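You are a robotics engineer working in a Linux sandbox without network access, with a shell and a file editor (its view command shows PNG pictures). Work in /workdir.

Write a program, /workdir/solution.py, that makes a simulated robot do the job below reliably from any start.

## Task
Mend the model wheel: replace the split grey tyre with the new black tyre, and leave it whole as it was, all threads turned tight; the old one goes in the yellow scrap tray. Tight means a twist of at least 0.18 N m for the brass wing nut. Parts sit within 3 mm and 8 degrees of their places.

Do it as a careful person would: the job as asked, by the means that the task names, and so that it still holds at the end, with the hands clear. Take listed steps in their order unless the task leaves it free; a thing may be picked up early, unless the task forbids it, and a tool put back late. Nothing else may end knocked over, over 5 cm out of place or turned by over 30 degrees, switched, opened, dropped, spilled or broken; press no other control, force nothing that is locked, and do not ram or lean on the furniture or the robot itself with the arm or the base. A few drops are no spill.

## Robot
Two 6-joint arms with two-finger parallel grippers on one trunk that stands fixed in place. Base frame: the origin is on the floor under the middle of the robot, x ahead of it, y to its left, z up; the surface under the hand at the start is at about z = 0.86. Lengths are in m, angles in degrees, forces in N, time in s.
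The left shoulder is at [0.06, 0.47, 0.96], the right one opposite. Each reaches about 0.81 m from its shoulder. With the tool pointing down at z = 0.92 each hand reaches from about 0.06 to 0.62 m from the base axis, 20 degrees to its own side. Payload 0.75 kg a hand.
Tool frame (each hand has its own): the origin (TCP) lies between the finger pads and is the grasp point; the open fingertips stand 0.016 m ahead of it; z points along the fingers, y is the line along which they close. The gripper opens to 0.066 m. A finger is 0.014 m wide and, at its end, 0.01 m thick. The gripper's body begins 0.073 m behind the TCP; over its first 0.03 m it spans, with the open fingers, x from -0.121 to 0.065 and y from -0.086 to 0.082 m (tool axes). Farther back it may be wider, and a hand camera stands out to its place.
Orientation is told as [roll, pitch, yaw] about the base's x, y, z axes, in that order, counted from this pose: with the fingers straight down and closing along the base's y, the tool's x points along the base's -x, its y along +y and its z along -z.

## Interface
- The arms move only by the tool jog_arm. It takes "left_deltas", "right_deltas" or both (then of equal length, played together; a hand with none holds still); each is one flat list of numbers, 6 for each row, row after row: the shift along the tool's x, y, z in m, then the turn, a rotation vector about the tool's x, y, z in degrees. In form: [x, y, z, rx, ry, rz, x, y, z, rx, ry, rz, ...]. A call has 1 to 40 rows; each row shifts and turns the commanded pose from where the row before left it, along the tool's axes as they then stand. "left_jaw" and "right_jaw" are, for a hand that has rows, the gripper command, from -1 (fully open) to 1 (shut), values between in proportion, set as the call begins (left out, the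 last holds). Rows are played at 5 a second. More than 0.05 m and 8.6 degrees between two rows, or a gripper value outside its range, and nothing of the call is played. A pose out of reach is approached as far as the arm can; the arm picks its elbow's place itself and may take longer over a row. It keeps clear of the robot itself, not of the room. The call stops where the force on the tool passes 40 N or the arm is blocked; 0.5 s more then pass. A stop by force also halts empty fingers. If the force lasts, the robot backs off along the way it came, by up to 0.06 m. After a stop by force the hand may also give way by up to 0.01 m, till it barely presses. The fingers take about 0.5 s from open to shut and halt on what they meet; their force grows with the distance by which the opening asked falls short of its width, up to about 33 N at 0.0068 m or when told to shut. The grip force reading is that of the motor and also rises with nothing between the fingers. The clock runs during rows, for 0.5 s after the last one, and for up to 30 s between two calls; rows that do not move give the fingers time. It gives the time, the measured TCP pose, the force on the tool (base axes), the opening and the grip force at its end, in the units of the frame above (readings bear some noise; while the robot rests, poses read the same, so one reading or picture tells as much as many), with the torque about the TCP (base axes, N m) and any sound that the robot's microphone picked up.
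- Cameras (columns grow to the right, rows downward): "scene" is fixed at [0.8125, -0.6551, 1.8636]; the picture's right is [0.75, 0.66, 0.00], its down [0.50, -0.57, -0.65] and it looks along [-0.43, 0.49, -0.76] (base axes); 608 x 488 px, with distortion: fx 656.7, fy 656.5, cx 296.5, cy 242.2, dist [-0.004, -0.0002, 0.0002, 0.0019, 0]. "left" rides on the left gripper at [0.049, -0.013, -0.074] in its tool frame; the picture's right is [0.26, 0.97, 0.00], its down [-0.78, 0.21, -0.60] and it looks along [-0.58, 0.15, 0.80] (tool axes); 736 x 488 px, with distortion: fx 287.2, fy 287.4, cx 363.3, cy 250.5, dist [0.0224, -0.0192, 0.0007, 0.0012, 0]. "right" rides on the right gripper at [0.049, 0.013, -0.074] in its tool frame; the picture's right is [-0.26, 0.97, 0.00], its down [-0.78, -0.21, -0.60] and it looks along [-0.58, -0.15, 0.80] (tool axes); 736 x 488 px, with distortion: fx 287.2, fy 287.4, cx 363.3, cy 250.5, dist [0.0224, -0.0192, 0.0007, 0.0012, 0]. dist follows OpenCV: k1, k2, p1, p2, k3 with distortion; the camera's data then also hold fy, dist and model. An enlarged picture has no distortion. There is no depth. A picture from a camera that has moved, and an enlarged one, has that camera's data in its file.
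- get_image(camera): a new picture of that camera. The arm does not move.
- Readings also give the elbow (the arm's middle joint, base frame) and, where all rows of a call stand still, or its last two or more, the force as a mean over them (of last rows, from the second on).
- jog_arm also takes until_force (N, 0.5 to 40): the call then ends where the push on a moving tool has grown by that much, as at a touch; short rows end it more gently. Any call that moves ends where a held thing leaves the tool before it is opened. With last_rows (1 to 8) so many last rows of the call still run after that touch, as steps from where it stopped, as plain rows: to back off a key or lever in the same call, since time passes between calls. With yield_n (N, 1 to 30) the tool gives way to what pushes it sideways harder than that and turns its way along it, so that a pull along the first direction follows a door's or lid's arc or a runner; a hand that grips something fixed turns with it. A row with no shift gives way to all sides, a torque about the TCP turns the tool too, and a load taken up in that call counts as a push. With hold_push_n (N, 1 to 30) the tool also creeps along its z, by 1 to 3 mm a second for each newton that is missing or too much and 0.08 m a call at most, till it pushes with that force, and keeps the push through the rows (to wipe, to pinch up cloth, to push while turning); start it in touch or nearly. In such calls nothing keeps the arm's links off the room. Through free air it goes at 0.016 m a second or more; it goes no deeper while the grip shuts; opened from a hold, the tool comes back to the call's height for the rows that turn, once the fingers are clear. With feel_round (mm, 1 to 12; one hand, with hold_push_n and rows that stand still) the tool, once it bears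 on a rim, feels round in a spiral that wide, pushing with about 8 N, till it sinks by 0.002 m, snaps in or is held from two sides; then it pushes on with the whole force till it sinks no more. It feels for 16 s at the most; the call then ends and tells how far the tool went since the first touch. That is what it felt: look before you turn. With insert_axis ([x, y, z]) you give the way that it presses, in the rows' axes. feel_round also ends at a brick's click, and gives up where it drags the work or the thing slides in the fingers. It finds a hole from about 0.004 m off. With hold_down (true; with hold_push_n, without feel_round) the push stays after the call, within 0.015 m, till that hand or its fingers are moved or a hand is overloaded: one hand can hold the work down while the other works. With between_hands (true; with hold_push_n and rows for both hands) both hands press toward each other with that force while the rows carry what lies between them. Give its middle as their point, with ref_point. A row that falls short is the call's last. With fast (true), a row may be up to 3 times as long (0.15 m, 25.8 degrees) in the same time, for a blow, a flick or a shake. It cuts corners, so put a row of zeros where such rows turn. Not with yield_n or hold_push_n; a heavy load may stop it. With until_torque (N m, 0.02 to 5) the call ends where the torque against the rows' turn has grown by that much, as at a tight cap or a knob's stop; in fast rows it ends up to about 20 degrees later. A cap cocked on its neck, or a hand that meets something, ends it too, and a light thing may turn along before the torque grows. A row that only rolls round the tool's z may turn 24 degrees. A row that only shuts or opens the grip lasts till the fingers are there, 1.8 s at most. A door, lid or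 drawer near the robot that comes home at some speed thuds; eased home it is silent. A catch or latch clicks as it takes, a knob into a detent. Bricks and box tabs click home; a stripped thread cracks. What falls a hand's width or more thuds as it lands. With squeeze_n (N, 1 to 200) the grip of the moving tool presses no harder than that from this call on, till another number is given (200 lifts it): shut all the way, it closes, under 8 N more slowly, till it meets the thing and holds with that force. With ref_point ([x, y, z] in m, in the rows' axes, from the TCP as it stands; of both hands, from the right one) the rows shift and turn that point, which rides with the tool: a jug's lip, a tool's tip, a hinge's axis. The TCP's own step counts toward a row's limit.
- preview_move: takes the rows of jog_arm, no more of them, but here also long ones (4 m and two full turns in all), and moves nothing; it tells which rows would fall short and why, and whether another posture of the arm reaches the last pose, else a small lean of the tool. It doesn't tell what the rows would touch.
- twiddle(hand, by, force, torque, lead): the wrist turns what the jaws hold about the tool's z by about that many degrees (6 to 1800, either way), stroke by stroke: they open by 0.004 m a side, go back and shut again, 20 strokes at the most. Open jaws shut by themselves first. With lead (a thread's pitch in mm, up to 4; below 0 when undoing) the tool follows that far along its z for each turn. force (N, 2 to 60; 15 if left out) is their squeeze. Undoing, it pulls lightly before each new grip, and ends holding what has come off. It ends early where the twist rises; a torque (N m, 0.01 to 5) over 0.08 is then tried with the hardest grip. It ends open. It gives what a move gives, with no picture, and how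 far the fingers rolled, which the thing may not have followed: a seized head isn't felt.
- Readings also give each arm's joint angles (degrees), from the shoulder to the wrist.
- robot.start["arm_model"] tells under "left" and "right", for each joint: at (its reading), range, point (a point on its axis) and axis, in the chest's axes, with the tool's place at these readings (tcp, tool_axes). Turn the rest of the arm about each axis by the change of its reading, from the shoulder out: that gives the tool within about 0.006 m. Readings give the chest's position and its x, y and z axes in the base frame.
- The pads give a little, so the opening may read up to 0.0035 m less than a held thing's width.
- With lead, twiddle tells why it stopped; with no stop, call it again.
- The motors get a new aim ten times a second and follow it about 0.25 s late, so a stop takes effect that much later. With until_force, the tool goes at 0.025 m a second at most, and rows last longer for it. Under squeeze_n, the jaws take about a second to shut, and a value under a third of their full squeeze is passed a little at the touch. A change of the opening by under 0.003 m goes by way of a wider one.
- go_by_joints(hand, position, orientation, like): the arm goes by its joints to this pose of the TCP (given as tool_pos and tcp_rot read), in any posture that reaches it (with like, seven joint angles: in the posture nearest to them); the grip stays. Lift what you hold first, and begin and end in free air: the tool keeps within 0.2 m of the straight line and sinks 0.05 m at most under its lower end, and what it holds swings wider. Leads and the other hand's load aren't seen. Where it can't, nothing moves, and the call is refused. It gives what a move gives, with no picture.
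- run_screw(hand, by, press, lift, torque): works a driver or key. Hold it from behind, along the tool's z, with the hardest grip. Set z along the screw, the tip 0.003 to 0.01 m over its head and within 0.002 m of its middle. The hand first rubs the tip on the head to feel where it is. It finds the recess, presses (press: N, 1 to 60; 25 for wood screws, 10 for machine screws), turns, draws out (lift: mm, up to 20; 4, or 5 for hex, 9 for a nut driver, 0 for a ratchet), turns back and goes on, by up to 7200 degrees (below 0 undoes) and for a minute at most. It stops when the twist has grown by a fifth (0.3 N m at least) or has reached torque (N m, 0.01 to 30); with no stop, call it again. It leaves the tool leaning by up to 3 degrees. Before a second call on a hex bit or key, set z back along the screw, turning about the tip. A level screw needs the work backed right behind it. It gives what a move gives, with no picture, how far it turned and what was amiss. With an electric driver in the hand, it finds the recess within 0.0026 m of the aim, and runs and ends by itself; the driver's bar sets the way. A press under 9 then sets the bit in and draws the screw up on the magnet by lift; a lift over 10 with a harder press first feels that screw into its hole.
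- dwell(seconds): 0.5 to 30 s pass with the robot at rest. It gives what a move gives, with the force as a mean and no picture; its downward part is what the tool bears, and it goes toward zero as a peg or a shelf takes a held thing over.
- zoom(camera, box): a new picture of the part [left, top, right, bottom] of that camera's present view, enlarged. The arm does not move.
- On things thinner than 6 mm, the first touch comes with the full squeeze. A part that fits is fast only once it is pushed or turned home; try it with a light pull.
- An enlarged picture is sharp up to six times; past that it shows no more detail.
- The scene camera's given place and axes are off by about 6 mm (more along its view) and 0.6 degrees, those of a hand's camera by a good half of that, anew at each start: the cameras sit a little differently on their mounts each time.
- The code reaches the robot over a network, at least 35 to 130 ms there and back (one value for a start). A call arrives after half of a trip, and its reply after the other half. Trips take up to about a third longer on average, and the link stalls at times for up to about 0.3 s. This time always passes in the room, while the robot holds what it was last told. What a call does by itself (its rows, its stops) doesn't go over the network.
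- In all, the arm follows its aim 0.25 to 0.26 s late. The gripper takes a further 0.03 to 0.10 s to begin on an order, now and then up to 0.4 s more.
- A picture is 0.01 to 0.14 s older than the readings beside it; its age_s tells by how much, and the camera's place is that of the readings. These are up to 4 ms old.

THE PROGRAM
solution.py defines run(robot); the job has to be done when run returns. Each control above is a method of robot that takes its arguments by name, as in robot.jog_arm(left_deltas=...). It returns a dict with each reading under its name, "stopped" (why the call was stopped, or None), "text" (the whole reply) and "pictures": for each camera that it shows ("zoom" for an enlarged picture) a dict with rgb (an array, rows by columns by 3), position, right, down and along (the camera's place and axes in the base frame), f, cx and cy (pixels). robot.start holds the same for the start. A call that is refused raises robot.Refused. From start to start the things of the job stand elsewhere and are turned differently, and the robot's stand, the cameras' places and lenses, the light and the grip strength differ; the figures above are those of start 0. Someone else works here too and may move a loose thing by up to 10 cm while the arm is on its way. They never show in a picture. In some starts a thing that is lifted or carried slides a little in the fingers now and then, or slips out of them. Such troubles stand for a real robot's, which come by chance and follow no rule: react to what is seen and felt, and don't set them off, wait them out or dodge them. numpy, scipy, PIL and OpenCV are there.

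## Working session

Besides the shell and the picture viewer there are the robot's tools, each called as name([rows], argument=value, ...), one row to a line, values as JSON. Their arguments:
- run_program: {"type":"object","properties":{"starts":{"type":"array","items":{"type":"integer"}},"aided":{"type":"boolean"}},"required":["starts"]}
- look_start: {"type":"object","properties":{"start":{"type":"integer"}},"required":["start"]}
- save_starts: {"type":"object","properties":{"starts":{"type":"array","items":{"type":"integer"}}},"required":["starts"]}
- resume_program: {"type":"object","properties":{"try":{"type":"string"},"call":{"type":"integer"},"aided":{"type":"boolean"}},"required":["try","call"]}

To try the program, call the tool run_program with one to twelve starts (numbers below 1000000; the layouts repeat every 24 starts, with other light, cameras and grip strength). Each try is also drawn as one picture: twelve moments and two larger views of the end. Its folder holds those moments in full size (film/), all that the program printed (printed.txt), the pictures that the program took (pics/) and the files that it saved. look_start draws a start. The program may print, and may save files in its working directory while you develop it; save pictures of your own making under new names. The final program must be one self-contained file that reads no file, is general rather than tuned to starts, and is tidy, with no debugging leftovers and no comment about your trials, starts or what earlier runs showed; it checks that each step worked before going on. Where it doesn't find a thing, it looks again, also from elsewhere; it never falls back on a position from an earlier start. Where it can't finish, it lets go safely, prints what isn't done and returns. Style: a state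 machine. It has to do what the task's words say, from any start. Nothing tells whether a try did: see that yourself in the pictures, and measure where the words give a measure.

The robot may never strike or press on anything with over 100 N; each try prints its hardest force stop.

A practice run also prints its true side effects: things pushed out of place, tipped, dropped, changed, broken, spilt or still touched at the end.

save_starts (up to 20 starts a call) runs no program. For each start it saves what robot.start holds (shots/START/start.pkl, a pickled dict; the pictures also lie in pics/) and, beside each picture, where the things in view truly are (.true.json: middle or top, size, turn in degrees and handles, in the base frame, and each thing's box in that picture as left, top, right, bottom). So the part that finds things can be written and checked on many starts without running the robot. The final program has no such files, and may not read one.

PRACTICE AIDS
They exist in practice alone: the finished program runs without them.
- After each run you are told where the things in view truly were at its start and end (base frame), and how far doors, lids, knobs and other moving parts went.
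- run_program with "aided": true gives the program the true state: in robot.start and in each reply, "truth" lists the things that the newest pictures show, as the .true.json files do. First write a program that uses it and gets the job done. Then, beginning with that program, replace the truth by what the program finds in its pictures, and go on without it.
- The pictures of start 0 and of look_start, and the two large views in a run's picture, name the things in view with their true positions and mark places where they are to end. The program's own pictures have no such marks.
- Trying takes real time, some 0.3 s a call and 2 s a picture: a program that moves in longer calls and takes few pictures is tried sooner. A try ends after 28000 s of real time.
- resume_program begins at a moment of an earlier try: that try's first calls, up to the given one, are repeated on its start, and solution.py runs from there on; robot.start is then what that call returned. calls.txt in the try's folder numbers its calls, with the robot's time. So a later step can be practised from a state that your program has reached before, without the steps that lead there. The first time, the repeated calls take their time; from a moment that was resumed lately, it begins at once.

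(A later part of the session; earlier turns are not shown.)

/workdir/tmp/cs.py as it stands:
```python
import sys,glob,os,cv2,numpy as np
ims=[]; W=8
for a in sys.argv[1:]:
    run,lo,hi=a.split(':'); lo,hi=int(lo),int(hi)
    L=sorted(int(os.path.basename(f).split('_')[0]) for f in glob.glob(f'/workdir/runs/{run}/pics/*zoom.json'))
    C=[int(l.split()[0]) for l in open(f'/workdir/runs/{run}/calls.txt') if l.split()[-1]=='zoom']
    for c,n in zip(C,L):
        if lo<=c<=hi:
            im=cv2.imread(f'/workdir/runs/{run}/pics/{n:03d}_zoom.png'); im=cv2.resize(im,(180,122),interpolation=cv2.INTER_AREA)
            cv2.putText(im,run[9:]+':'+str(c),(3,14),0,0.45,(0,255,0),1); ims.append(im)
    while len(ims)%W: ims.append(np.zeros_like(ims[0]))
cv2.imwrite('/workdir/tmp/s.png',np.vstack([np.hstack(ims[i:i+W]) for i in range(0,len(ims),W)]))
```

```bash
cd /workdir && grep -n "def \|^class " solution.py | sed -n '60,220p'
```

```text
379:    def scale(self, point):
383:    def shows(self, pixels):
386:    def behind_fingers(self, points):
397:    def masks(self):
416:    def slopes(self):
420:    def edge_maps(self):
429:class Shape:
432:    def __init__(self, colour, tubes, circles, slabs=(), faces=(), symmetry=0):
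446:    def circle(radius, z, x=0, y=0):
451:    def line(start, end):
456:    def hides(self, points, eye):
467:    def outline(self, view, pose):
475:    def skin_pixels(self, view, pose):
480:def wing(side):
497:def sample(image, pixels):
502:def edges_near(view, shape, pose, reach):
521:def tinted(view, shape, pose, colour):
527:def likeness(views, shape, pose):
539:def slide(view, shape, pose, reach):
549:    def mean_over(spots, layers):
558:def solve(misses, start, rounds=4):
569:def refine(views, shape, pose, slack, frame=np.eye(3), reaches=(0.002, 0.0012, 0.0007, 0.0005)):
573:    def moved(x):
577:    def misses(x):
590:def match(views, shape, guesses, reach, slack, frame=np.eye(3), keep=3):
603:def right_side_out(view, pose):
614:def tip_corners(view):
618:def find_tips(views):
638:def adjust(arm, views, hits, pose, tips=None):
642:    def misses(x):
658:class Chart:
662:    def __init__(self, centre, reach):
668:    def away_from(self, place):
671:    def level(self, z):
674:    def painted(self, view, colour, z):
678:    def disc(self, radius):
683:    def patches(self, view, colour, z, radius, count=4):
697:    def square(self, views, colour, z, side):
708:    def find_edge(self, view, place):
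725:    def find_room(self, views, ignore):
733:    def room_at(self, places):
748:def fingers(place, axes, gap):
754:def over_floor(place, axes, floor):
759:def clears_table(place, axes):
765:def solid(points):
770:class Part:
777:    def __init__(self, name, shape, width, opening, handle, entry, seat, lies, tint=None):
785:    def lowest(self, pose):
788:    def rests(self, place, levels, awkward=False):
795:    def near(self, pose):
800:    def square_grasps(self):
816:    def wing_tip_grasps(self):
825:    def loose_grasps(self):
837:class Job:
844:    def __init__(self, robot):
864:    def scene(self, point=None, radius=None):
877:    def look_at(self, arm, point, radius):
881:    def close_up(self, arm, part, pose, margin):
884:    def outlooks(self):
892:    def sight_wheel(self):
907:    def spot(self, arm, part, reach=0.012):
922:    def in_tray(self, place, reach=0.06):
925:    def leads(self, part, afar):
929:        def patches(view):
934:        def from_above(place):
941:        def from_over_the_axle(roll):
947:        def from_afar():
970:    def trust(self, view, part, pose):
979:    def search(self, view, part, place, levels):
984:    def locate(self, part, afar=False):
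999:    def see_tray(self, views):
1004:    def find_tray(self):
1008:    def on_axle(self, part):
1012:    def seated(self, part):
1016:    def check_grip(self, arm):
1020:    def in_hand(self, arm):
1033:    def survey(self, part):
1049:    def rise(arm, height):
1056:    def park(self, arm):
1058:        def hidden(yaw):
1067:    def withdraw(self):
1071:    def travel(self, arm, place, axes=None):
1083:    def clear_over(self, top, height, by_wheel):
1087:    def calibrate(self, arm, shape, pose, coarse=None):
1119:    def awkwardness(self, arm, place, axes, gaps, solids):
1134:    def best_grasp(self, part, solids, costs, like=None):
1146:    def set_true(self, arm, near):
1155:    def go_over(self, arm, part, grasp, facing=False):
1162:    def take(self, part, takers):
1190:    def shut(self, arm, part, width):
1196:    def carried(self, arm):
1199:    def lift(self, arm):
1211:    def standing(self, place, yaw, lean=90):
1218:    def best_setting(self, arm, place, yaws, solids):
1230:    def let_go(self, arm):
1236:    def roll_upright(self, arm, tool_place):
1244:    def put_down(self, arm, place, solids=None, look=True):
1264:    def spare_place(self, arms):
1277:    def set_aside(self, arm, taker, look=True):
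1283:    def take_off(self, part):
1287:    def fetch(self, part, takers, skew):
1296:    def put_on(self, arm, part, skew, roll=0):
1313:    def fit(self, part, skew):
1322:    def see_nut(self):
1333:    def on_stud(self):
1336:    def grip_nut(self, sense):
1358:    def release_nut(self):
1366:    def find_wheel(self):
1381:    def undo_nut(self):
1409:    def remove_nut(self):
1415:    def remove_ring(self):
1421:    def scrapped(self):
1428:    def scrap_tyre(self):
1449:    def rim_seated(self):
1455:    def fit_tyre(self):
1467:    def fit_ring(self):
1473:    def start_nut(self):
1486:    def drive_nut(self):
1500:    def tighten_nut(self):
1510:    def inspect(self):
1522:    def aloft(self, arm):
1530:    def recover(self):
1549:def run(robot):
```

```bash
cd /workdir && sed -n 905,921p solution.py; sed -n 1283,1574p solution.py; python3 tmp/cs.py 052_start121:470:764
```

```text
        return stand

    def spot(self, arm, part, reach=0.012):
        """Look closely at a part that should be lying about where it was last known to be."""
        self.part = part
        view = self.close_up(arm, part, part.pose, reach)
        pose, mark = match([view], part.shape, part.near(part.pose), reach, [3, 3, 3, 3, 3, 8])
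        if mark < 0.35:
            other = self.search(view, part, part.pose.carry(part.shape.middle), [max(TABLE, part.lowest(part.pose))])
            pose, mark = other if other[1] > 0.4 else (pose, mark)
        part.pose = pose
        part.doubt = part.doubt + 0.07 if mark < 0.3 else 0.0
        if part.doubt:
            raise Mishap(f'the {part.name} is not as it should be')
        if part is self.ring:
            part.pose = right_side_out(view, part.pose)

    def take_off(self, part):
        arm, square = self.take(part, [self.main])
        self.set_aside(arm, self.main, square)

    def fetch(self, part, takers, skew):
        """Get a part into the hand of one of the takers, askew by so many degrees at most; it may be set down on the way."""
        for _ in range(8):
            arm, square = self.take(part, takers)
            if square and arm in takers and self.in_hand(arm) <= skew:
                return arm
            self.set_aside(arm, takers[0], square)
        raise Failed(f'the {part.name} cannot be taken squarely')

    def put_on(self, arm, part, skew, roll=0):
        """Lower the held part onto the axle till its foot is down at its seat; a nut only as far as the thread."""
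        yaw, home = arm.azimuth(self.axle) + roll, part.entry - 0.001 if part is self.nut else part.seat
        middle = (part.entry + home) / 2
        self.travel(arm, *arm.above(*self.standing(at(self.axle, middle), yaw), self.CLEAR + 0.008 - middle))
        for shift in 0.0012 * np.array([[0, 0, 0], [1, 0, 0], [-1, 0, 0], [0, 1, 0], [0, -1, 0]]):
            if self.in_hand(arm) > skew + 3:
                break
            arm.approach(*self.standing(at(self.axle + shift, middle), yaw), self.CLEAR - middle)
            goal = at(self.axle + shift, home - 0.002)
            short = arm.creep(goal, self.held.place, step=0.002, ease=0.004 * (part is not self.nut))
            self.check_grip(arm)
            if short < 0.005:
                return
            self.lift(arm)
        raise Mishap(f'the {part.name} does not go onto the axle')

    def fit(self, part, skew):
        """One try at seating a part on the axle, with a look at how it sits."""
        arm = self.fetch(part, [self.main], skew)
        self.put_on(arm, part, skew)
        self.let_go(arm)
        self.spot(arm, part)

    # The wing nut

    def see_nut(self):
        """Look at the nut on the stud, between the open fingers; the height of its foot."""
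        nut = self.part = self.nut
        view = self.close_up(self.main, nut, nut.pose, 0.008)
        guesses = nut.rests(self.axle, nut.pose.place[2] + np.array([-0.0015, 0.0015]))
        pose, mark = match([view], NUT, guesses, 0.005, [1, 1, 3, 2, 2, 10])
        if mark < 0.3 or apart(pose.place, self.axle) > 0.004:
            raise Mishap('the wing nut is not on the stud')
        nut.pose = Pose(at(self.axle, pose.place[2]), spin(pose.yaw))
        return pose.place[2]

    def on_stud(self):
        return self.on_axle(self.nut) and apart(self.nut.pose.place, self.axle) < 0.004 and self.nut.pose.tilt < 15

    def grip_nut(self, sense):
        """Grip the nut on the stud with the hand rolled back for a stroke; sense 1 undoes it."""
        arm, nut = self.main, self.nut
        azimuth = arm.azimuth(self.axle)
        place = at(self.axle, max(0.9467, nut.pose.place[2] + 0.018))
        axes = pointing_down(azimuth + sense * (wrap(sense * (nut.pose.yaw - azimuth) + 70, 180) - 70))
        here = Pose(*arm.pose())
        if apart(here.place, place) > 0.005 or here.place[2] > place[2] + 0.012 or here.tilt < 177:
            self.travel(arm, *arm.above(place, axes, 0.03))
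            arm.open_to(nut.opening, 1)
            arm.approach(place, axes, 0.02)
        else:
            arm.roll_to(wrap(yaw_of(axes) - azimuth))
        for tries in range(4):
            height = arm.pose()[0][2]
            if not 0.9448 < height < place[2] + 0.002:
                arm.creep(at(place, np.clip(height, 0.9465, place[2] + 0.001)), step=0.002)
            elif tries:
                break
            arm.centre(place, 0.0008)
        self.shut(arm, nut, nut.width)

    def release_nut(self):
        arm = self.main
        self.nut.pose, self.held = Pose(self.nut.pose.place, spin(self.carried(arm).yaw)), None
        arm.open_to(self.nut.opening)
        return self.see_nut()

    # States

    def find_wheel(self):
        for arm in self.arms:
            self.park(arm)
        self.stand = self.sight_wheel()
        self.axle, self.chart = self.stand.place, Chart(self.stand.place, 0.34)
        self.chart.find_edge(self.overview, self.axle)
        self.main = min(self.arms, key=lambda arm: apart(self.axle, arm.shoulder))
        self.find_tray()
        for part in (self.nut, self.ring, self.old_tyre, self.rim):
            part.pose = Pose(at(self.axle, part.seat))
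        self.locate(self.new_tyre, afar=True)
        self.calibrate(self.main, WHEEL, self.stand, (RING, Pose(at(self.axle, self.ring.seat))))
        self.see_nut()
        return self.undo_nut

    def undo_nut(self):
        """Half turns, till the nut has climbed the thread and climbs no more; the wheel has to stay down as it is lifted."""
        arm, nut = self.main, self.nut
        if not self.on_stud():
            return self.remove_nut
        heights = [nut.pose.place[2]]
        while True:
            high = heights[-1] > nut.seat + 0.004
            self.grip_nut(1)
            ended = (arm.roll_to(110, 12, until_torque=0.25) if high else arm.roll_to(110))['stopped']
            level = len(heights) > 5 and sum(heights[-2:]) - sum(heights[-6:-4]) < 0.0024
            if high and (ended or level or self.carried(arm).place[2] > nut.entry):
                break
            heights.append(self.release_nut())
            if len(heights) > 30:
                raise Failed('the wing nut does not come loose')
        foot = self.carried(arm).place
        arm.creep(foot + 0.003 * UP, self.held.place, ease=0)
        view = self.close_up(arm, self.ring, self.ring.pose, 0.008)
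        ring, mark = match([view], RING, self.ring.near(self.ring.pose), 0.004, [2, 2, 3, 2, 2, 1])
        if mark > 0.2 and ring.place[2] > self.ring.seat + 0.002:
            arm.creep(at(foot, heights[-1]), self.held.place)
            self.release_nut()
            return self.undo_nut
        self.lift(arm)
        self.set_aside(arm, arm)
        return self.remove_nut

    def remove_nut(self):
        if not self.on_axle(self.nut):
            return self.start_nut if self.refitted else self.remove_ring
        self.take_off(self.nut)
        return self.remove_nut

    def remove_ring(self):
        if not self.on_axle(self.ring):
            return self.scrap_tyre
        self.take_off(self.ring)
        return self.remove_ring

    def scrapped(self):
        """Whether the grey tyre lies on the floor of the tray."""
        if self.tray is None:
            self.find_tray()
        tyre = self.locate(self.old_tyre)
        return self.in_tray(tyre.place, 0.036) and self.old_tyre.lowest(tyre) < TABLE + 0.012 and tyre.tilt < 12

    def scrap_tyre(self):
        """A tyre that has fallen into the tray is taken up once more, if it can be, and set down properly."""
        if self.scrapped() and self.binned:
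            return self.inspect if self.tight else self.fit_tyre
        self.binned = self.scrapped()
        swings = {arm: arm.swing_for(self.tray.place + 0.05 * UP, FINGERS_DOWN) for arm in self.arms}
        takers = [arm for arm in self.arms if swings[arm] <= max(22, min(swings.values()))]
        arm, self.binned = self.fetch(self.old_tyre, takers, 30), False
        for _ in range(3):
            place = self.tray.place
            self.travel(arm, at(place - 0.03 * along(arm.azimuth(place)), self.TRAVEL + 0.02))
            if not self.see_tray([self.scene(), arm.look()]):
                raise Mishap('the scrap tray is not to be seen')
            if apart(place, self.tray.place) < 0.015:
                break
        if arm.swing_for(self.tray.place + 0.05 * UP, FINGERS_DOWN) > 36:
            raise Mishap('the scrap tray is beyond this arm')
        self.put_down(arm, self.tray.place + 0.004 * UP)
        self.binned = True
        return self.scrap_tyre

    def rim_seated(self):
        if self.rim.pose is not None:
            self.travel(self.main, at(self.axle, self.TRAVEL))
            self.spot(self.main, self.rim)
        return self.seated(self.rim)

    def fit_tyre(self):
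        tyre = self.new_tyre
        if self.seated(tyre):
            return self.fit_ring
        if self.on_axle(tyre):
            self.take_off(tyre)
        elif self.rim_seated():
            self.fit(tyre, 26)
        else:
            self.fit(self.rim, 15)
        return self.fit_tyre

    def fit_ring(self):
        if self.seated(self.ring):
            return self.start_nut
        self.fit(self.ring, 14)
        return self.fit_ring

    def start_nut(self):
        """Set the nut on the stud and give it most of a turn."""
        self.refitted = True
        if self.on_stud():
            return self.drive_nut
        arm = self.fetch(self.nut, [self.main], 6)
        self.put_on(arm, self.nut, 6, 140)
        self.nut.pose = self.carried(arm)
        arm.roll_to(-140, 14)
        arm.nudge(0.008 * UP)
        self.release_nut()
        return self.drive_nut

    def drive_nut(self):
        """Half turns, till the nut meets the ring."""
        arm, nut = self.main, self.nut
        if not self.on_stud():
            return self.start_nut
        heights = []
        while len(heights) < 8 or sum(heights[-2:]) < sum(heights[-8:-6]) - 0.002:
            self.grip_nut(-1)
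            met = arm.roll_to(-110, 10, until_torque=0.12)['stopped']
            heights.append(self.release_nut())
            if met and heights[-1] < nut.seat + 0.002:
                return self.tighten_nut
        return self.undo_nut

    def tighten_nut(self):
        arm, twists = self.main, [0.0]
        self.locate(self.nut)
        self.grip_nut(-1)
        while np.mean(twists[-2:]) < self.TIGHT and arm.roll_angle() > -150 and len(twists) < 80:
            arm.jog([0, 0, 0, 0, 0, 1.5] * 2 + STILL * 3)
            twists.append(arm.now().torque[2])
        self.tight = self.release_nut() < self.nut.seat + 0.0025 and np.mean(twists[-2:]) >= self.TIGHT
        return self.inspect if self.tight else self.drive_nut

    def inspect(self):
        self.travel(self.main, at(self.axle, self.TRAVEL))
        for part in (self.nut, self.ring):
            self.locate(part)
            self.spot(self.main, part)
        if not (self.on_stud() and self.seated(self.ring)):
            raise Failed('the wheel is not whole')
        self.find_tray()
        self.old_tyre.pose = None
        self.locate(self.old_tyre, afar=True)
        return None if self.scrapped() else self.scrap_tyre

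    def aloft(self, arm):
        """Whether a part is in the hand and would fall if it were let go. Fingers that have lost it may hold the axle instead."""
        if self.held is None or arm.now().gap < 0.002:
            return False
        pose, lost = self.carried(arm), arm.now().gap < self.width - 0.006
        clear = TABLE + 0.012 if apart(pose.place, self.axle) > 0.015 else STUD + 0.004 if lost else self.part.entry + 0.001
        return self.part.lowest(pose) > clear

    def recover(self):
        """After a mishap: set down what is still in the hand, get clear, and forget where the part was."""
        arm, part = self.busy, self.part
        if arm is None:
            return
        try:
            if self.aloft(arm):
                self.width, arm.least_gap = arm.now().gap, None
                self.set_aside(arm, self.main, look=False)
        finally:
            if part:
                known = self.carried(arm) if self.held else part.pose
                part.pose, part.last_place = None, known.place if known else part.last_place
            self.held = None
            arm.open_to(max(0.04, arm.now().gap + 0.01))
            self.rise(arm, self.TRAVEL)
            arm.open_to(0.066, 1)


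def run(robot):
    job = Job(robot)
    state, trouble, mishaps = job.find_wheel, None, 0
    for _ in range(60):
        try:
            if trouble:
                job.recover()
            trouble = None
            state = state()
        except (Mishap, robot.Refused) as mishap:
            print('Mishap:', mishap)
            trouble, mishaps = mishap, mishaps + 1
        except Exception as failure:
            trouble = failure
            break
        if state is None or mishaps > 12:
            break
    for step in [job.recover] * bool(trouble) + [job.withdraw]:
        try:
            step()
        except Exception as failure:
            print('While clearing the hands:', failure)
    if state is None:
        print('Done: the new tyre is on, the wing nut is tight and the old tyre is in the tray.')
    else:
        print(f'Not done: "{state.__name__.replace("_", " ")}" and the steps after it;', trouble or 'too many tries')
```

View /workdir/tmp/s.png

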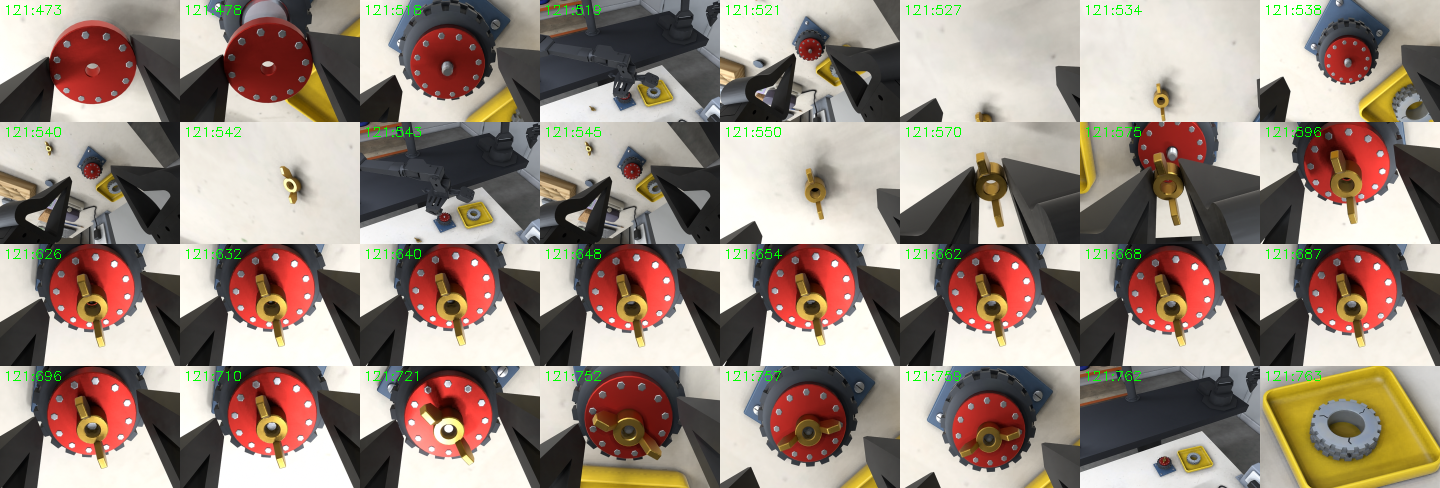

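```bash
cd /workdir && python3 tmp/cs.py 052_start118:170:330 052_start116:170:420 && cp tmp/s.png tmp/s1.png && python3 tmp/cs.py 052_start118:330:660 && cp tmp/s.png tmp/s2.png; python3 - <<'E'
import cv2
print(cv2.imread('/workdir/tmp/s1.png').shape, cv2.imread('/workdir/tmp/s2.png').shape)
E
grep -n "TIGHT" solution.py
```

```text
(732, 1440, 3) (610, 1440, 3)
841:    TIGHT = 0.33
1504:        while np.mean(twists[-2:]) < self.TIGHT and arm.roll_angle() > -150 and len(twists) < 80:
1507:        self.tight = self.release_nut() < self.nut.seat + 0.0025 and np.mean(twists[-2:]) >= self.TIGHT
```

View /workdir/tmp/s1.png

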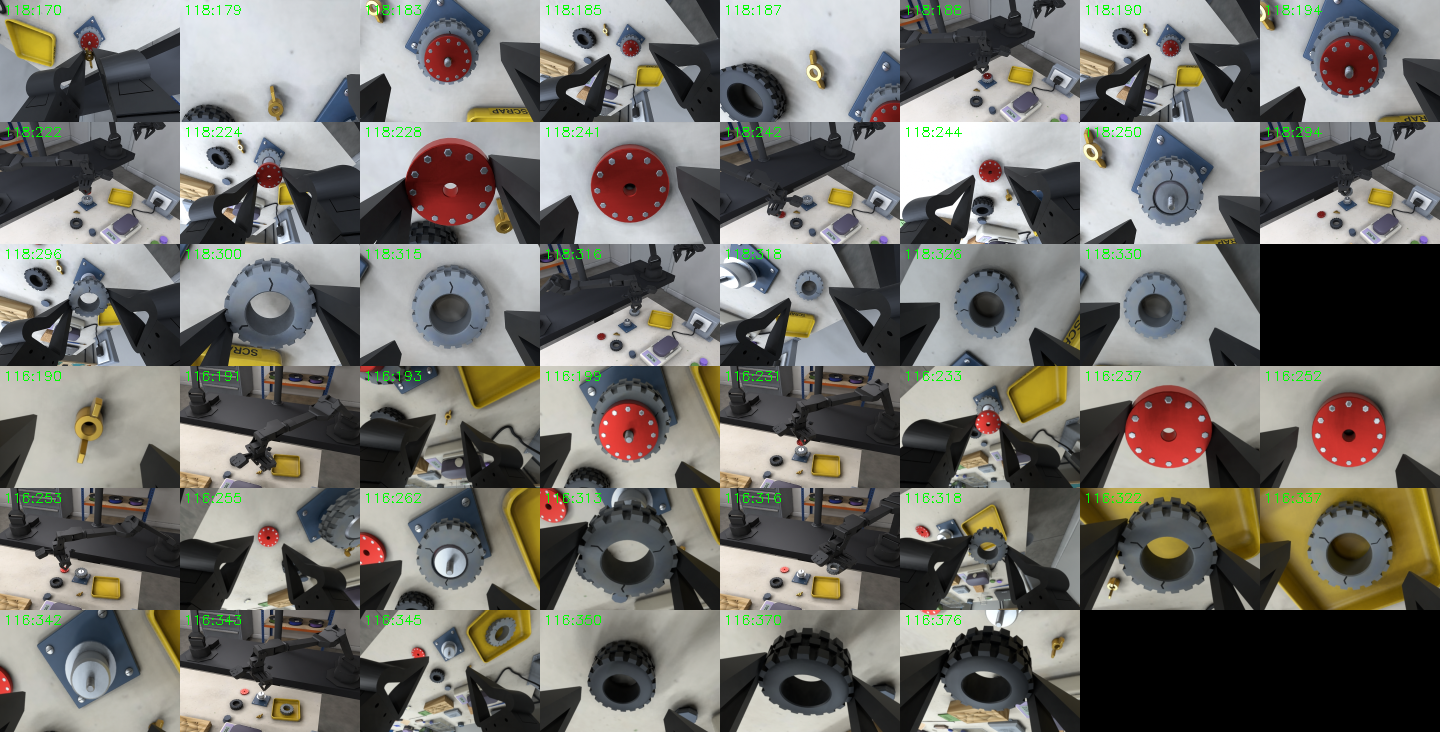

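View /workdir/tmp/s2.png

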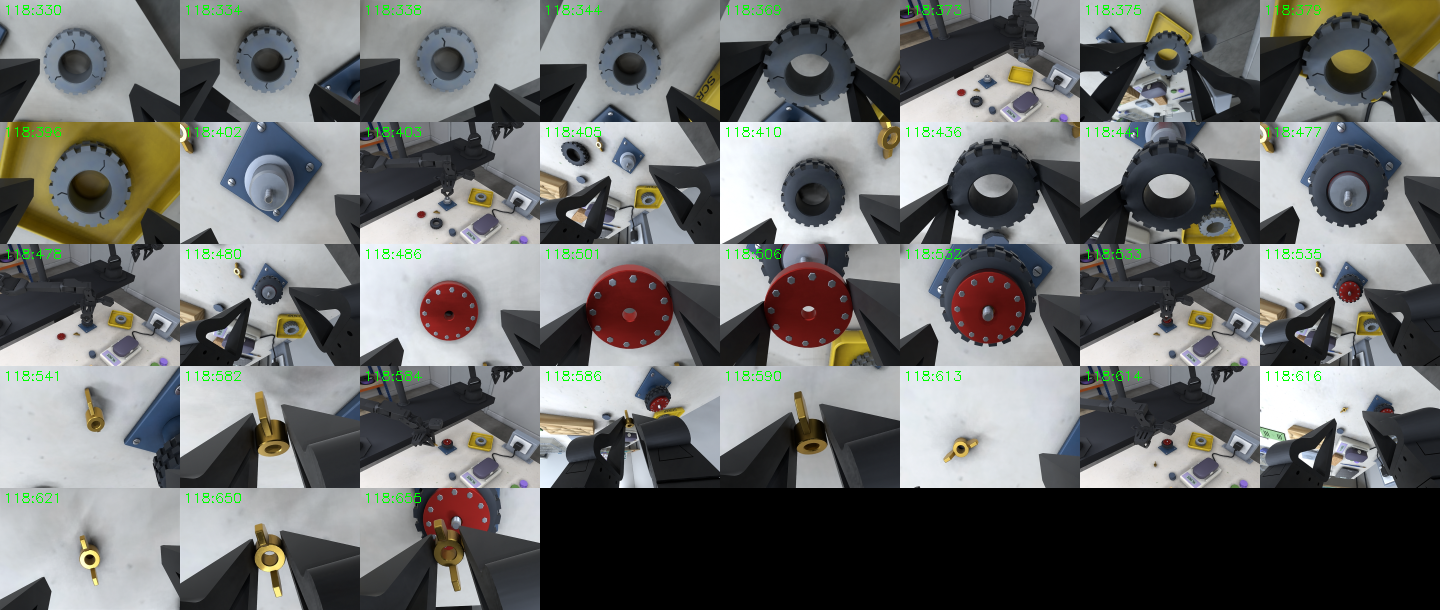

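```bash
cd /workdir && python3 tmp/cs.py 052_start116:380:932
```

```text
(no output)
```

View /workdir/tmp/s.png

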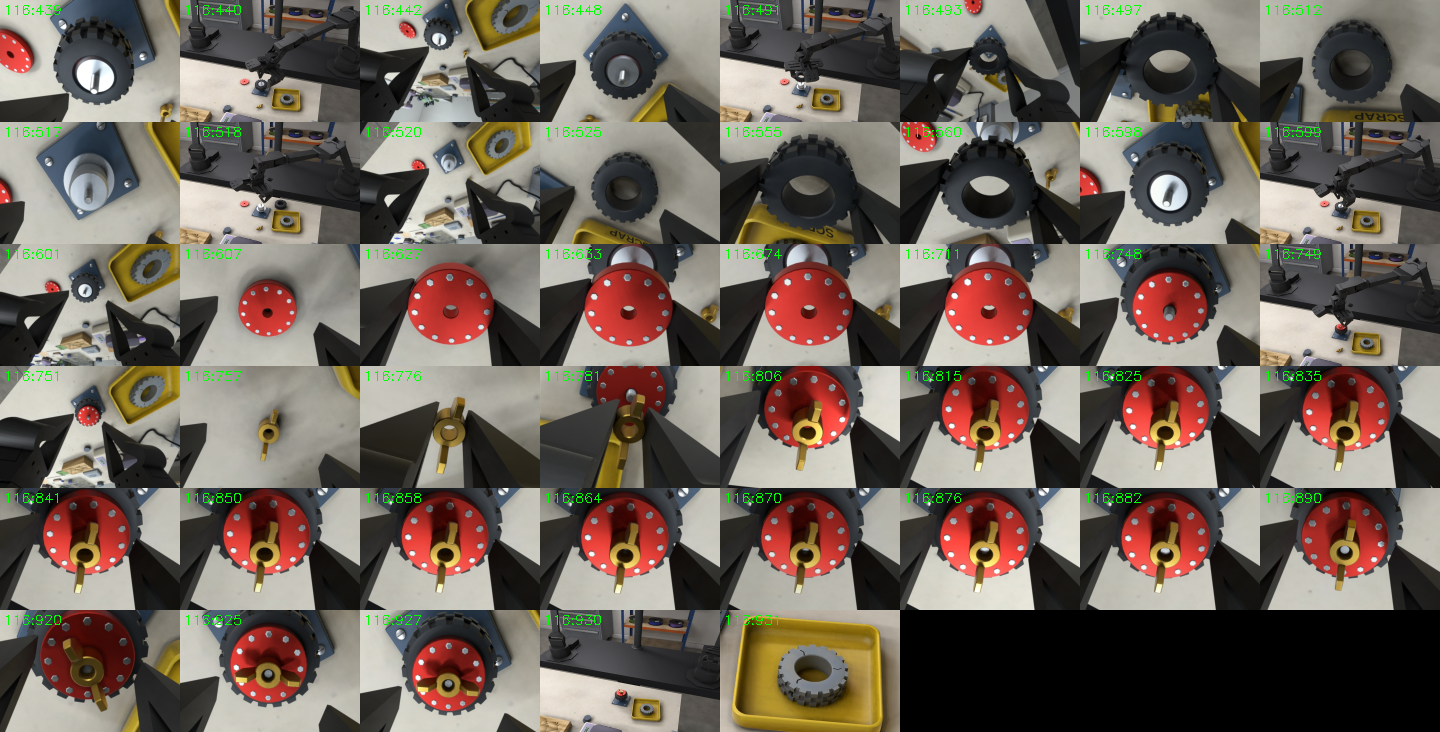

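run_program(starts=[126,127,128,129,130,131,132,133,134,135,136,137], aided=false)

```text
start 126: the program ran to its end; ended at 792 s after 693 calls; force stops 0; side effects: none; picture: runs/053_start126/film.png
truly, at the start (base frame, m): new black tyre middle [0.353, -0.015, 0.872], turned -162.0 degrees; red bead ring middle [0.4, 0.08, 0.922], turned -90.0 degrees; brass wing nut middle [0.4, 0.08, 0.935], turned -90.0 degrees; split grey tyre middle [0.4, 0.08, 0.906], turned -90.0 degrees; yellow scrap tray top [0.36, 0.198, 0.864], turned -77.0 degrees; yellow scrap tray middle [0.36, 0.198, 0.872], turned -77.0 degrees; silver wheel rim middle [0.4, 0.08, 0.912], turned -90.0 degrees; battery charger plug middle [0.65, 0.298, 0.96], turned 0.0 degrees; battery charger cord middle [0.625, 0.24, 0.874]; right catch of the spare battery middle [0.596, 0.1, 0.919], slid to -0.0 (shut 0.0, open 0.003); failed grey print with shifted layers middle [0.556, -0.019, 0.867], turned 164.0 degrees; spare drill battery middle [0.63, 0.1, 0.918], turned 0.0 degrees; battery charger middle [0.63, 0.08, 0.884], turned 0.0 degrees; wooden backing block middle [0.65, -0.14, 0.879], turned 94.0 degrees
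truly, at the end (base frame, m): new black tyre middle [0.4, 0.081, 0.906], turned -113.0 degrees; red bead ring middle [0.4, 0.081, 0.922], turned -75.0 degrees; brass wing nut middle [0.4, 0.08, 0.934], turned -134.0 degrees; split grey tyre middle [0.363, 0.2, 0.876], turned -54.0 degrees; yellow scrap tray top [0.36, 0.198, 0.864], turned -77.0 degrees; yellow scrap tray middle [0.36, 0.198, 0.872], turned -77.0 degrees; white USB test lamp middle [0.597, -0.369, 0.864], turned 105.0 degrees; battery charger plug middle [0.65, 0.298, 0.96], turned 0.0 degrees; silver wheel rim middle [0.4, 0.08, 0.911], turned -64.0 degrees; battery charger cord middle [0.625, 0.24, 0.874]
truly, parts that move: right catch of the spare battery slides from 0 (shut) to 3 (open) mm: -0 at the start, -0 to -0 on the way, -0 at the end
Done: the new tyre is on, the wing nut is tight and the old tyre is in the tray.

start 127: the program ran to its end; ended at 786 s after 733 calls; force stops 0; side effects: none; picture: runs/053_start127/film.png
truly, at the start (base frame, m): new black tyre middle [0.346, 0.041, 0.872], turned -160.0 degrees; red bead ring middle [0.45, 0.08, 0.922], turned -90.0 degrees; brass wing nut middle [0.45, 0.08, 0.935], turned -90.0 degrees; split grey tyre middle [0.45, 0.08, 0.906], turned -90.0 degrees; yellow scrap tray top [0.428, 0.236, 0.864], turned -115.0 degrees; yellow scrap tray middle [0.428, 0.236, 0.872], turned -115.0 degrees; failed grey print with shifted layers middle [0.606, -0.019, 0.867], turned 164.0 degrees; right catch of the spare battery middle [0.646, 0.1, 0.919], slid to -0.0 (shut 0.0, open 0.003); spare drill battery middle [0.68, 0.1, 0.918], turned 0.0 degrees; battery charger plug middle [0.7, 0.298, 0.96],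 turned 0.0 degrees
truly, at the end (base frame, m): new black tyre middle [0.45, 0.08, 0.906], turned 138.0 degrees; red bead ring middle [0.45, 0.081, 0.922], turned -40.0 degrees; brass wing nut middle [0.45, 0.08, 0.934], turned 4.0 degrees; split grey tyre middle [0.428, 0.238, 0.876], turned -43.0 degrees; yellow scrap tray top [0.428, 0.236, 0.864], turned -115.0 degrees; yellow scrap tray middle [0.428, 0.236, 0.872], turned -115.0 degrees; white USB test lamp middle [0.647, -0.369, 0.864], turned 105.0 degrees; battery charger plug middle [0.7, 0.298, 0.96], turned 0.0 degrees
truly, parts that move: right catch of the spare battery slides from 0 (shut) to 3 (open) mm: -0 at the start, -0 to -0 on the way, -0 at the end
Done: the new tyre is on, the wing nut is tight and the old tyre is in the tray.

start 128: the program ran to its end; ended at 944 s after 786 calls; force stops 0; side effects: none; picture: runs/053_start128/film.png
truly, at the start (base frame, m): new black tyre middle [0.376, -0.133, 0.872], turned 82.0 degrees; red bead ring middle [0.45, -0.12, 0.922], turned -90.0 degrees; brass wing nut middle [0.45, -0.12, 0.935], turned -90.0 degrees; split grey tyre middle [0.45, -0.12, 0.906], turned -90.0 degrees; yellow scrap tray top [0.466, 0.066, 0.864], turned -89.0 degrees; yellow scrap tray middle [0.466, 0.066, 0.872], turned -89.0 degrees; failed grey print with shifted layers middle [0.606, -0.219, 0.867], turned 164.0 degrees; right catch of the spare battery middle [0.647, -0.1, 0.919], slid to -0.0 (shut 0.0, open 0.003); battery charger plug middle [0.7, 0.098, 0.96], turned 0.0 degrees
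truly, at the end (base frame, m): new black tyre middle [0.45, -0.12, 0.906], turned 89.0 degrees; red bead ring middle [0.45, -0.12, 0.922], turned -37.0 degrees; brass wing nut middle [0.45, -0.12, 0.934], turned -37.0 degrees; split grey tyre middle [0.466, 0.065, 0.876], turned -15.0 degrees; yellow scrap tray top [0.463, 0.066, 0.864], turned -90.0 degrees; white USB test lamp middle [0.647, -0.569, 0.864], turned 105.0 degrees
truly, parts that move: right catch of the spare battery slides from 0 (shut) to 3 (open) mm: -0 at the start, -0 to -0 on the way, -0 at the end
Done: the new tyre is on, the wing nut is tight and the old tyre is in the tray.

start 129: the program ran to its end; ended at 988 s after 847 calls; force stops 0; side effects: none; picture: runs/053_start129/film.png
truly, at the start (base frame, m): new black tyre middle [0.46, -0.179, 0.872], turned -6.0 degrees; red bead ring middle [0.4, 0.03, 0.922], turned -90.0 degrees; brass wing nut middle [0.4, 0.03, 0.935], turned -90.0 degrees; split grey tyre middle [0.4, 0.03, 0.906], turned -90.0 degrees; yellow scrap tray top [0.398, 0.171, 0.864], turned -76.0 degrees; yellow scrap tray middle [0.398, 0.171, 0.872], turned -76.0 degrees; right catch of the spare battery middle [0.596, 0.05, 0.919], slid to -0.0 (shut 0.0, open 0.003); battery charger plug middle [0.65, 0.248, 0.96], turned 0.0 degrees; failed grey print with shifted layers middle [0.556, -0.069, 0.867], turned 164.0 degrees; spare drill battery middle [0.63, 0.05, 0.918], turned 0.0 degrees; battery charger cord middle [0.625, 0.19, 0.874]; battery charger middle [0.63, 0.03, 0.884], turned 0.0 degrees
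truly, at the end (base frame, m): new black tyre middle [0.4, 0.03, 0.906], turned -93.0 degrees; red bead ring middle [0.4, 0.03, 0.922], turned -72.0 degrees; brass wing nut middle [0.4, 0.03, 0.934], turned -135.0 degrees; split grey tyre middle [0.397, 0.172, 0.876], turned -50.0 degrees; yellow scrap tray top [0.398, 0.171, 0.864], turned -76.0 degrees; white USB test lamp middle [0.597, -0.419, 0.864], turned 105.0 degrees
truly, parts that move: right catch of the spare battery slides from 0 (shut) to 3 (open) mm: -0 at the start, -0 to -0 on the way, -0 at the end
Done: the new tyre is on, the wing nut is tight and the old tyre is in the tray.

start 130: the program ran to its end; ended at 2104 s after 1458 calls; force stops 2, the hardest at 46 N; side effects: none; picture: runs/053_start130/film.png
truly, at the start (base frame, m): new black tyre middle [0.336, -0.115, 0.872], turned -154.0 degrees; red bead ring middle [0.4, 0.03, 0.922], turned -90.0 degrees; brass wing nut middle [0.4, 0.03, 0.935], turned -90.0 degrees; split grey tyre middle [0.4, 0.03, 0.906], turned -90.0 degrees; yellow scrap tray top [0.403, 0.166, 0.864], turned -69.0 degrees; yellow scrap tray middle [0.403, 0.166, 0.872], turned -69.0 degrees; right catch of the spare battery middle [0.596, 0.05, 0.919], slid to -0.0 (shut 0.0, open 0.003); failed grey print with shifted layers middle [0.556, -0.069, 0.867], turned 164.0 degrees; battery charger plug middle [0.65, 0.248, 0.96], turned 0.0 degrees; spare drill battery middle [0.63, 0.05, 0.918], turned 0.0 degrees; battery charger cord middle [0.625, 0.19, 0.874]; battery charger middle [0.63, 0.03, 0.884], turned 0.0 degrees; left catch of the spare battery middle [0.664, 0.05, 0.919], slid to -0.0 (shut 0.0, open 0.003)
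truly, at the end (base frame, m): new black tyre middle [0.336, -0.115, 0.872], turned -154.0 degrees; red bead ring middle [0.494, 0.079, 0.892], turned -153.0 degrees; brass wing nut middle [0.494, 0.079, 0.909], turned -44.0 degrees; split grey tyre middle [0.494, 0.079, 0.876], turned -155.0 degrees; yellow scrap tray top [0.403, 0.166, 0.864], turned -69.0 degrees; white USB test lamp middle [0.597, -0.419, 0.864], turned 105.0 degrees; yellow scrap tray middle [0.403, 0.166, 0.872], turned -69.0 degrees; battery charger plug middle [0.65, 0.248, 0.96], turned 0.0 degrees
truly, parts that move: right catch of the spare battery slides from 0 (shut) to 3 (open) mm: -0 at the start, -0 to -0 on the way, -0 at the end; left catch of the spare battery slides from 0 (shut) to 3 (open) mm: -0 at the start, -0 to -0 on the way, -0 at the end
Mishap: stopped in row 2 (left hand): the force on the tool passed its limit at 46 N (the readings are from after the stop); the commanded pose is now the measured one
Mishap: stopped in row 2 (left hand): the force on the tool passed its limit at 41 N (the readings are from after the stop); the commanded pose is now the measured one
Mishap: the bead ring is not as it should be
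Mishap: the grey tyre is not as it should be
Mishap: the grey tyre is not to be found
Mishap: the grey tyre is not to be found
Mishap: the grey tyre is not to be found
Mishap: the grey tyre is not to be found
Mishap: the grey tyre is not to be found
Mishap: the grey tyre is not to be found
Mishap: the grey tyre is not to be found
Mishap: the grey tyre is not to be found
Mishap: the grey tyre is not to be found
Not done: "scrap tyre" and the steps after it; the grey tyre is not to be found

start 131: the program ran to its end; ended at 856 s after 743 calls; force stops 0; side effects: none; picture: runs/053_start131/film.png
truly, at the start (base frame, m): new black tyre middle [0.464, -0.068, 0.872], turned -61.0 degrees; red bead ring middle [0.4, 0.03, 0.922], turned -90.0 degrees; brass wing nut middle [0.4, 0.03, 0.935], turned -90.0 degrees; split grey tyre middle [0.4, 0.03, 0.906], turned -90.0 degrees; yellow scrap tray top [0.384, 0.152, 0.864], turned -112.0 degrees; yellow scrap tray middle [0.384, 0.152, 0.872], turned -112.0 degrees; failed grey print with shifted layers middle [0.556, -0.069, 0.867], turned 164.0 degrees; right catch of the spare battery middle [0.596, 0.05, 0.919], slid to -0.0 (shut 0.0, open 0.003); spare drill battery middle [0.63, 0.05, 0.918], turned 0.0 degrees; battery charger middle [0.63, 0.03, 0.884], turned 0.0 degrees; battery charger plug middle [0.65, 0.248, 0.96], turned 0.0 degrees
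truly, at the end (base frame, m): new black tyre middle [0.4, 0.03, 0.906], turned 0.0 degrees; red bead ring middle [0.4, 0.031, 0.922], turned -39.0 degrees; brass wing nut middle [0.4, 0.03, 0.934], turned -134.0 degrees; split grey tyre middle [0.382, 0.158, 0.876], turned -55.0 degrees; yellow scrap tray top [0.384, 0.152, 0.864], turned -112.0 degrees; yellow scrap tray middle [0.384, 0.152, 0.872], turned -112.0 degrees; battery charger plug middle [0.65, 0.248, 0.96], turned 0.0 degrees; tin with an alcohol pad middle [0.585, -0.78, 0.867], turned 87.0 degrees
truly, parts that move: right catch of the spare battery slides from 0 (shut) to 3 (open) mm: -0 at the start, -0 to -0 on the way, -0 at the end
Done: the new tyre is on, the wing nut is tight and the old tyre is in the tray.

start 132: the program ran to its end; ended at 791 s after 717 calls; force stops 0; side effects: none; picture: runs/053_start132/film.png
truly, at the start (base frame, m): new black tyre middle [0.449, 0.06, 0.872], turned 147.0 degrees; red bead ring middle [0.45, 0.13, 0.922], turned -90.0 degrees; brass wing nut middle [0.45, 0.13, 0.935], turned -90.0 degrees; split grey tyre middle [0.45, 0.13, 0.906], turned -90.0 degrees; yellow scrap tray top [0.467, 0.291, 0.864], turned -116.0 degrees; yellow scrap tray middle [0.467, 0.291, 0.872], turned -116.0 degrees; right catch of the spare battery middle [0.646, 0.15, 0.919], slid to -0.0 (shut 0.0, open 0.003); failed grey print with shifted layers middle [0.606, 0.031, 0.867], turned 164.0 degrees; spare drill battery middle [0.68, 0.15, 0.918], turned 0.0 degrees
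truly, at the end (base frame, m): new black tyre middle [0.45, 0.13, 0.906], turned 174.0 degrees; red bead ring middle [0.45, 0.13, 0.922], turned -62.0 degrees; brass wing nut middle [0.45, 0.13, 0.934], turned -125.0 degrees; split grey tyre middle [0.467, 0.291, 0.876], turned -34.0 degrees; yellow scrap tray top [0.467, 0.291, 0.864], turned -116.0 degrees; yellow scrap tray middle [0.467, 0.291, 0.872], turned -116.0 degrees; white USB test lamp middle [0.647, -0.319, 0.864], turned 105.0 degrees; battery charger plug middle [0.7, 0.348, 0.96], turned 0.0 degrees
truly, parts that move: right catch of the spare battery slides from 0 (shut) to 3 (open) mm: -0 at the start, -0 to -0 on the way, -0 at the end; left catch of the spare battery slides from 0 (shut) to 3 (open) mm: -0 at the start, -0 to -0 on the way, -0 at the end
Done: the new tyre is on, the wing nut is tight and the old tyre is in the tray.

start 133: the program ran to its end; ended at 872 s after 794 calls; force stops 0; side effects: none; picture: runs/053_start133/film.png
truly, at the start (base frame, m): new black tyre middle [0.42, -0.136, 0.872], turned 12.0 degrees; red bead ring middle [0.4, -0.07, 0.922], turned -90.0 degrees; brass wing nut middle [0.4, -0.07, 0.935], turned -90.0 degrees; split grey tyre middle [0.4, -0.07, 0.906], turned -90.0 degrees; yellow scrap tray top [0.45, 0.079, 0.864], turned -87.0 degrees; yellow scrap tray middle [0.45, 0.079, 0.872], turned -87.0 degrees; failed grey print with shifted layers middle [0.556, -0.169, 0.867], turned 164.0 degrees; right catch of the spare battery middle [0.596, -0.05, 0.919], slid to -0.0 (shut 0.0, open 0.003); spare drill battery middle [0.63, -0.05, 0.918], turned 0.0 degrees; battery charger middle [0.63, -0.07, 0.884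], turned 0.0 degrees; battery charger plug middle [0.65, 0.148, 0.96], turned 0.0 degrees; wooden backing block middle [0.65, -0.29, 0.879], turned 94.0 degrees; battery charger cord middle [0.625, 0.09, 0.874]
truly, at the end (base frame, m): new black tyre middle [0.4, -0.07, 0.906], turned -36.0 degrees; red bead ring middle [0.4, -0.07, 0.922], turned -1.0 degrees; brass wing nut middle [0.4, -0.07, 0.934], turned -33.0 degrees; split grey tyre middle [0.453, 0.082, 0.876], turned -84.0 degrees; yellow scrap tray top [0.45, 0.078, 0.864], turned -87.0 degrees; white USB test lamp middle [0.597, -0.519, 0.864], turned 105.0 degrees; failed grey print with shifted layers middle [0.556, -0.169, 0.867], turned 164.0 degrees; wooden backing block middle [0.65, -0.29, 0.879], turned 94.0 degrees; yellow scrap tray middle [0.45, 0.078, 0.872], turned -87.0 degrees
truly, parts that move: right catch of the spare battery slides from 0 (shut) to 3 (open) mm: -0 at the start, -0 to -0 on the way, -0 at the end
Done: the new tyre is on, the wing nut is tight and the old tyre is in the tray.

start 134: the program ran to its end; ended at 918 s after 782 calls; force stops 0; side effects: none; picture: runs/053_start134/film.png
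truly, at the start (base frame, m): new black tyre middle [0.463, -0.179, 0.872], turned 118.0 degrees; red bead ring middle [0.4, 0.03, 0.922], turned -90.0 degrees; brass wing nut middle [0.4, 0.03, 0.935], turned -90.0 degrees; split grey tyre middle [0.4, 0.03, 0.906], turned -90.0 degrees; yellow scrap tray top [0.41, 0.192, 0.864], turned -75.0 degrees; yellow scrap tray middle [0.41, 0.192, 0.872], turned -75.0 degrees; right catch of the spare battery middle [0.596, 0.05, 0.919], slid to -0.0 (shut 0.0, open 0.003); failed grey print with shifted layers middle [0.556, -0.069, 0.867], turned 164.0 degrees; battery charger plug middle [0.65, 0.248, 0.96], turned 0.0 degrees; battery charger cord middle [0.625, 0.19, 0.874]; spare drill battery middle [0.63, 0.05, 0.918], turned 0.0 degrees; battery charger middle [0.63, 0.03, 0.884], turned 0.0 degrees
truly, at the end (base frame, m): new black tyre middle [0.4, 0.03, 0.906], turned 134.0 degrees; red bead ring middle [0.4, 0.03, 0.922], turned 22.0 degrees; brass wing nut middle [0.4, 0.03, 0.934], turned -141.0 degrees; split grey tyre middle [0.415, 0.192, 0.876], turned -34.0 degrees; yellow scrap tray top [0.41, 0.192, 0.864], turned -75.0 degrees; yellow scrap tray middle [0.41, 0.192, 0.872], turned -75.0 degrees; white USB test lamp middle [0.597, -0.419, 0.864], turned 105.0 degrees; battery charger plug middle [0.65, 0.248, 0.96], turned 0.0 degrees
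truly, parts that move: right catch of the spare battery slides from 0 (shut) to 3 (open) mm: -0 at the start, -0 to -0 on the way, -0 at the end
Done: the new tyre is on, the wing nut is tight and the old tyre is in the tray.

start 135: the program ran to its end; ended at 935 s after 774 calls; force stops 0; side effects: none; picture: runs/053_start135/film.png
truly, at the start (base frame, m): new black tyre middle [0.435, -0.11, 0.872], turned 102.0 degrees; red bead ring middle [0.4, 0.08, 0.922], turned -90.0 degrees; brass wing nut middle [0.4, 0.08, 0.935], turned -90.0 degrees; split grey tyre middle [0.4, 0.08, 0.906], turned -90.0 degrees; yellow scrap tray top [0.359, 0.206, 0.864], turned -79.0 degrees; yellow scrap tray middle [0.359, 0.206, 0.872], turned -79.0 degrees; right catch of the spare battery middle [0.596, 0.1, 0.919], slid to -0.0 (shut 0.0, open 0.003); failed grey print with shifted layers middle [0.556, -0.019, 0.867], turned 164.0 degrees; spare drill battery middle [0.63, 0.1, 0.918], turned 0.0 degrees; battery charger plug middle [0.65, 0.298, 0.96], turned 0.0 degrees; battery charger cord middle [0.625, 0.24, 0.874]; battery charger middle [0.63, 0.08, 0.884], turned 0.0 degrees; wooden backing block middle [0.65, -0.14, 0.879], turned 94.0 degrees
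truly, at the end (base frame, m): new black tyre middle [0.4, 0.081, 0.906], turned 62.0 degrees; red bead ring middle [0.4, 0.08, 0.922], turned -72.0 degrees; brass wing nut middle [0.4, 0.08, 0.934], turned -134.0 degrees; split grey tyre middle [0.364, 0.212, 0.876], turned -52.0 degrees; yellow scrap tray top [0.359, 0.206, 0.864], turned -79.0 degrees; yellow scrap tray middle [0.359, 0.206, 0.872], turned -79.0 degrees; white USB test lamp middle [0.597, -0.369, 0.864], turned 105.0 degrees; battery charger plug middle [0.65, 0.298, 0.96], turned 0.0 degrees; battery charger cord middle [0.625, 0.24, 0.874]
truly, parts that move: right catch of the spare battery slides from 0 (shut) to 3 (open) mm: -0 at the start, -0 to -0 on the way, -0 at the end
Done: the new tyre is on, the wing nut is tight and the old tyre is in the tray.

start 136: the program ran to its end; ended at 851 s after 800 calls; force stops 0; side effects: none; picture: runs/053_start136/film.png
truly, at the start (base frame, m): new black tyre middle [0.485, -0.014, 0.872], turned -83.0 degrees; red bead ring middle [0.4, 0.03, 0.922], turned -90.0 degrees; brass wing nut middle [0.4, 0.03, 0.935], turned -90.0 degrees; split grey tyre middle [0.4, 0.03, 0.906], turned -90.0 degrees; yellow scrap tray top [0.387, 0.191, 0.864], turned -66.0 degrees; yellow scrap tray middle [0.387, 0.191, 0.872], turned -66.0 degrees; failed grey print with shifted layers middle [0.556, -0.069, 0.867], turned 164.0 degrees; right catch of the spare battery middle [0.596, 0.05, 0.919], slid to -0.0 (shut 0.0, open 0.003); battery charger plug middle [0.65, 0.248, 0.96], turned 0.0 degrees; battery charger cord middle [0.625, 0.19, 0.874]; spare drill battery middle [0.63, 0.05, 0.918], turned 0.0 degrees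; battery charger middle [0.63, 0.03, 0.884], turned 0.0 degrees; left catch of the spare battery middle [0.664, 0.05, 0.919], slid to -0.0 (shut 0.0, open 0.003)
truly, at the end (base frame, m): new black tyre middle [0.4, 0.03, 0.906], turned -86.0 degrees; red bead ring middle [0.4, 0.031, 0.922], turned 29.0 degrees; brass wing nut middle [0.4, 0.03, 0.934], turned -135.0 degrees; split grey tyre middle [0.386, 0.197, 0.876], turned -49.0 degrees; yellow scrap tray top [0.387, 0.191, 0.864], turned -66.0 degrees; white USB test lamp middle [0.597, -0.419, 0.864], turned 105.0 degrees; yellow scrap tray middle [0.387, 0.191, 0.872], turned -66.0 degrees
truly, parts that move: right catch of the spare battery slides from 0 (shut) to 3 (open) mm: -0 at the start, -0 to -0 on the way, -0 at the end; left catch of the spare battery slides from 0 (shut) to 3 (open) mm: -0 at the start, -0 to -0 on the way, -0 at the end
Mishap: the wing nut is not as it should be
Done: the new tyre is on, the wing nut is tight and the old tyre is in the tray.

start 137: the program ran to its end; ended at 940 s after 855 calls; force stops 0; side effects: none; picture: runs/053_start137/film.png
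truly, at the start (base frame, m): new black tyre middle [0.329, -0.082, 0.872], turned 108.0 degrees; red bead ring middle [0.4, -0.07, 0.922], turned -90.0 degrees; brass wing nut middle [0.4, -0.07, 0.935], turned -90.0 degrees; split grey tyre middle [0.4, -0.07, 0.906], turned -90.0 degrees; yellow scrap tray top [0.46, 0.095, 0.864], turned -68.0 degrees; yellow scrap tray middle [0.46, 0.095, 0.872], turned -68.0 degrees; right catch of the spare battery middle [0.596, -0.05, 0.919], slid to -0.0 (shut 0.0, open 0.003); failed grey print with shifted layers middle [0.556, -0.169, 0.867], turned 164.0 degrees; battery charger plug middle [0.65, 0.148, 0.96], turned 0.0 degrees; spare drill battery middle [0.63, -0.05, 0.918], turned 0.0 degrees; battery charger cord middle [0.625, 0.09, 0.874]; battery charger middle [0.63, -0.07, 0.884], turned 0.0 degrees
truly, at the end (base frame, m): new black tyre middle [0.399, -0.07, 0.906], turned 139.0 degrees; red bead ring middle [0.4, -0.07, 0.922], turned -4.0 degrees; brass wing nut middle [0.4, -0.07, 0.934], turned 155.0 degrees; split grey tyre middle [0.464, 0.096, 0.876], turned -24.0 degrees; yellow scrap tray top [0.461, 0.095, 0.864], turned -68.0 degrees; white USB test lamp middle [0.597, -0.519, 0.864], turned 105.0 degrees; failed grey print with shifted layers middle [0.556, -0.169, 0.867], turned 164.0 degrees; wooden backing block middle [0.65, -0.29, 0.879], turned 94.0 degrees; yellow scrap tray middle [0.461, 0.095, 0.872], turned -68.0 degrees
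truly, parts that move: right catch of the spare battery slides from 0 (shut) to 3 (open) mm: -0 at the start, -0 to -0 on the way, -0 at the end
Mishap: the wing nut is not as it should be
Done: the new tyre is on, the wing nut is tight and the old tyre is in the tray.
```

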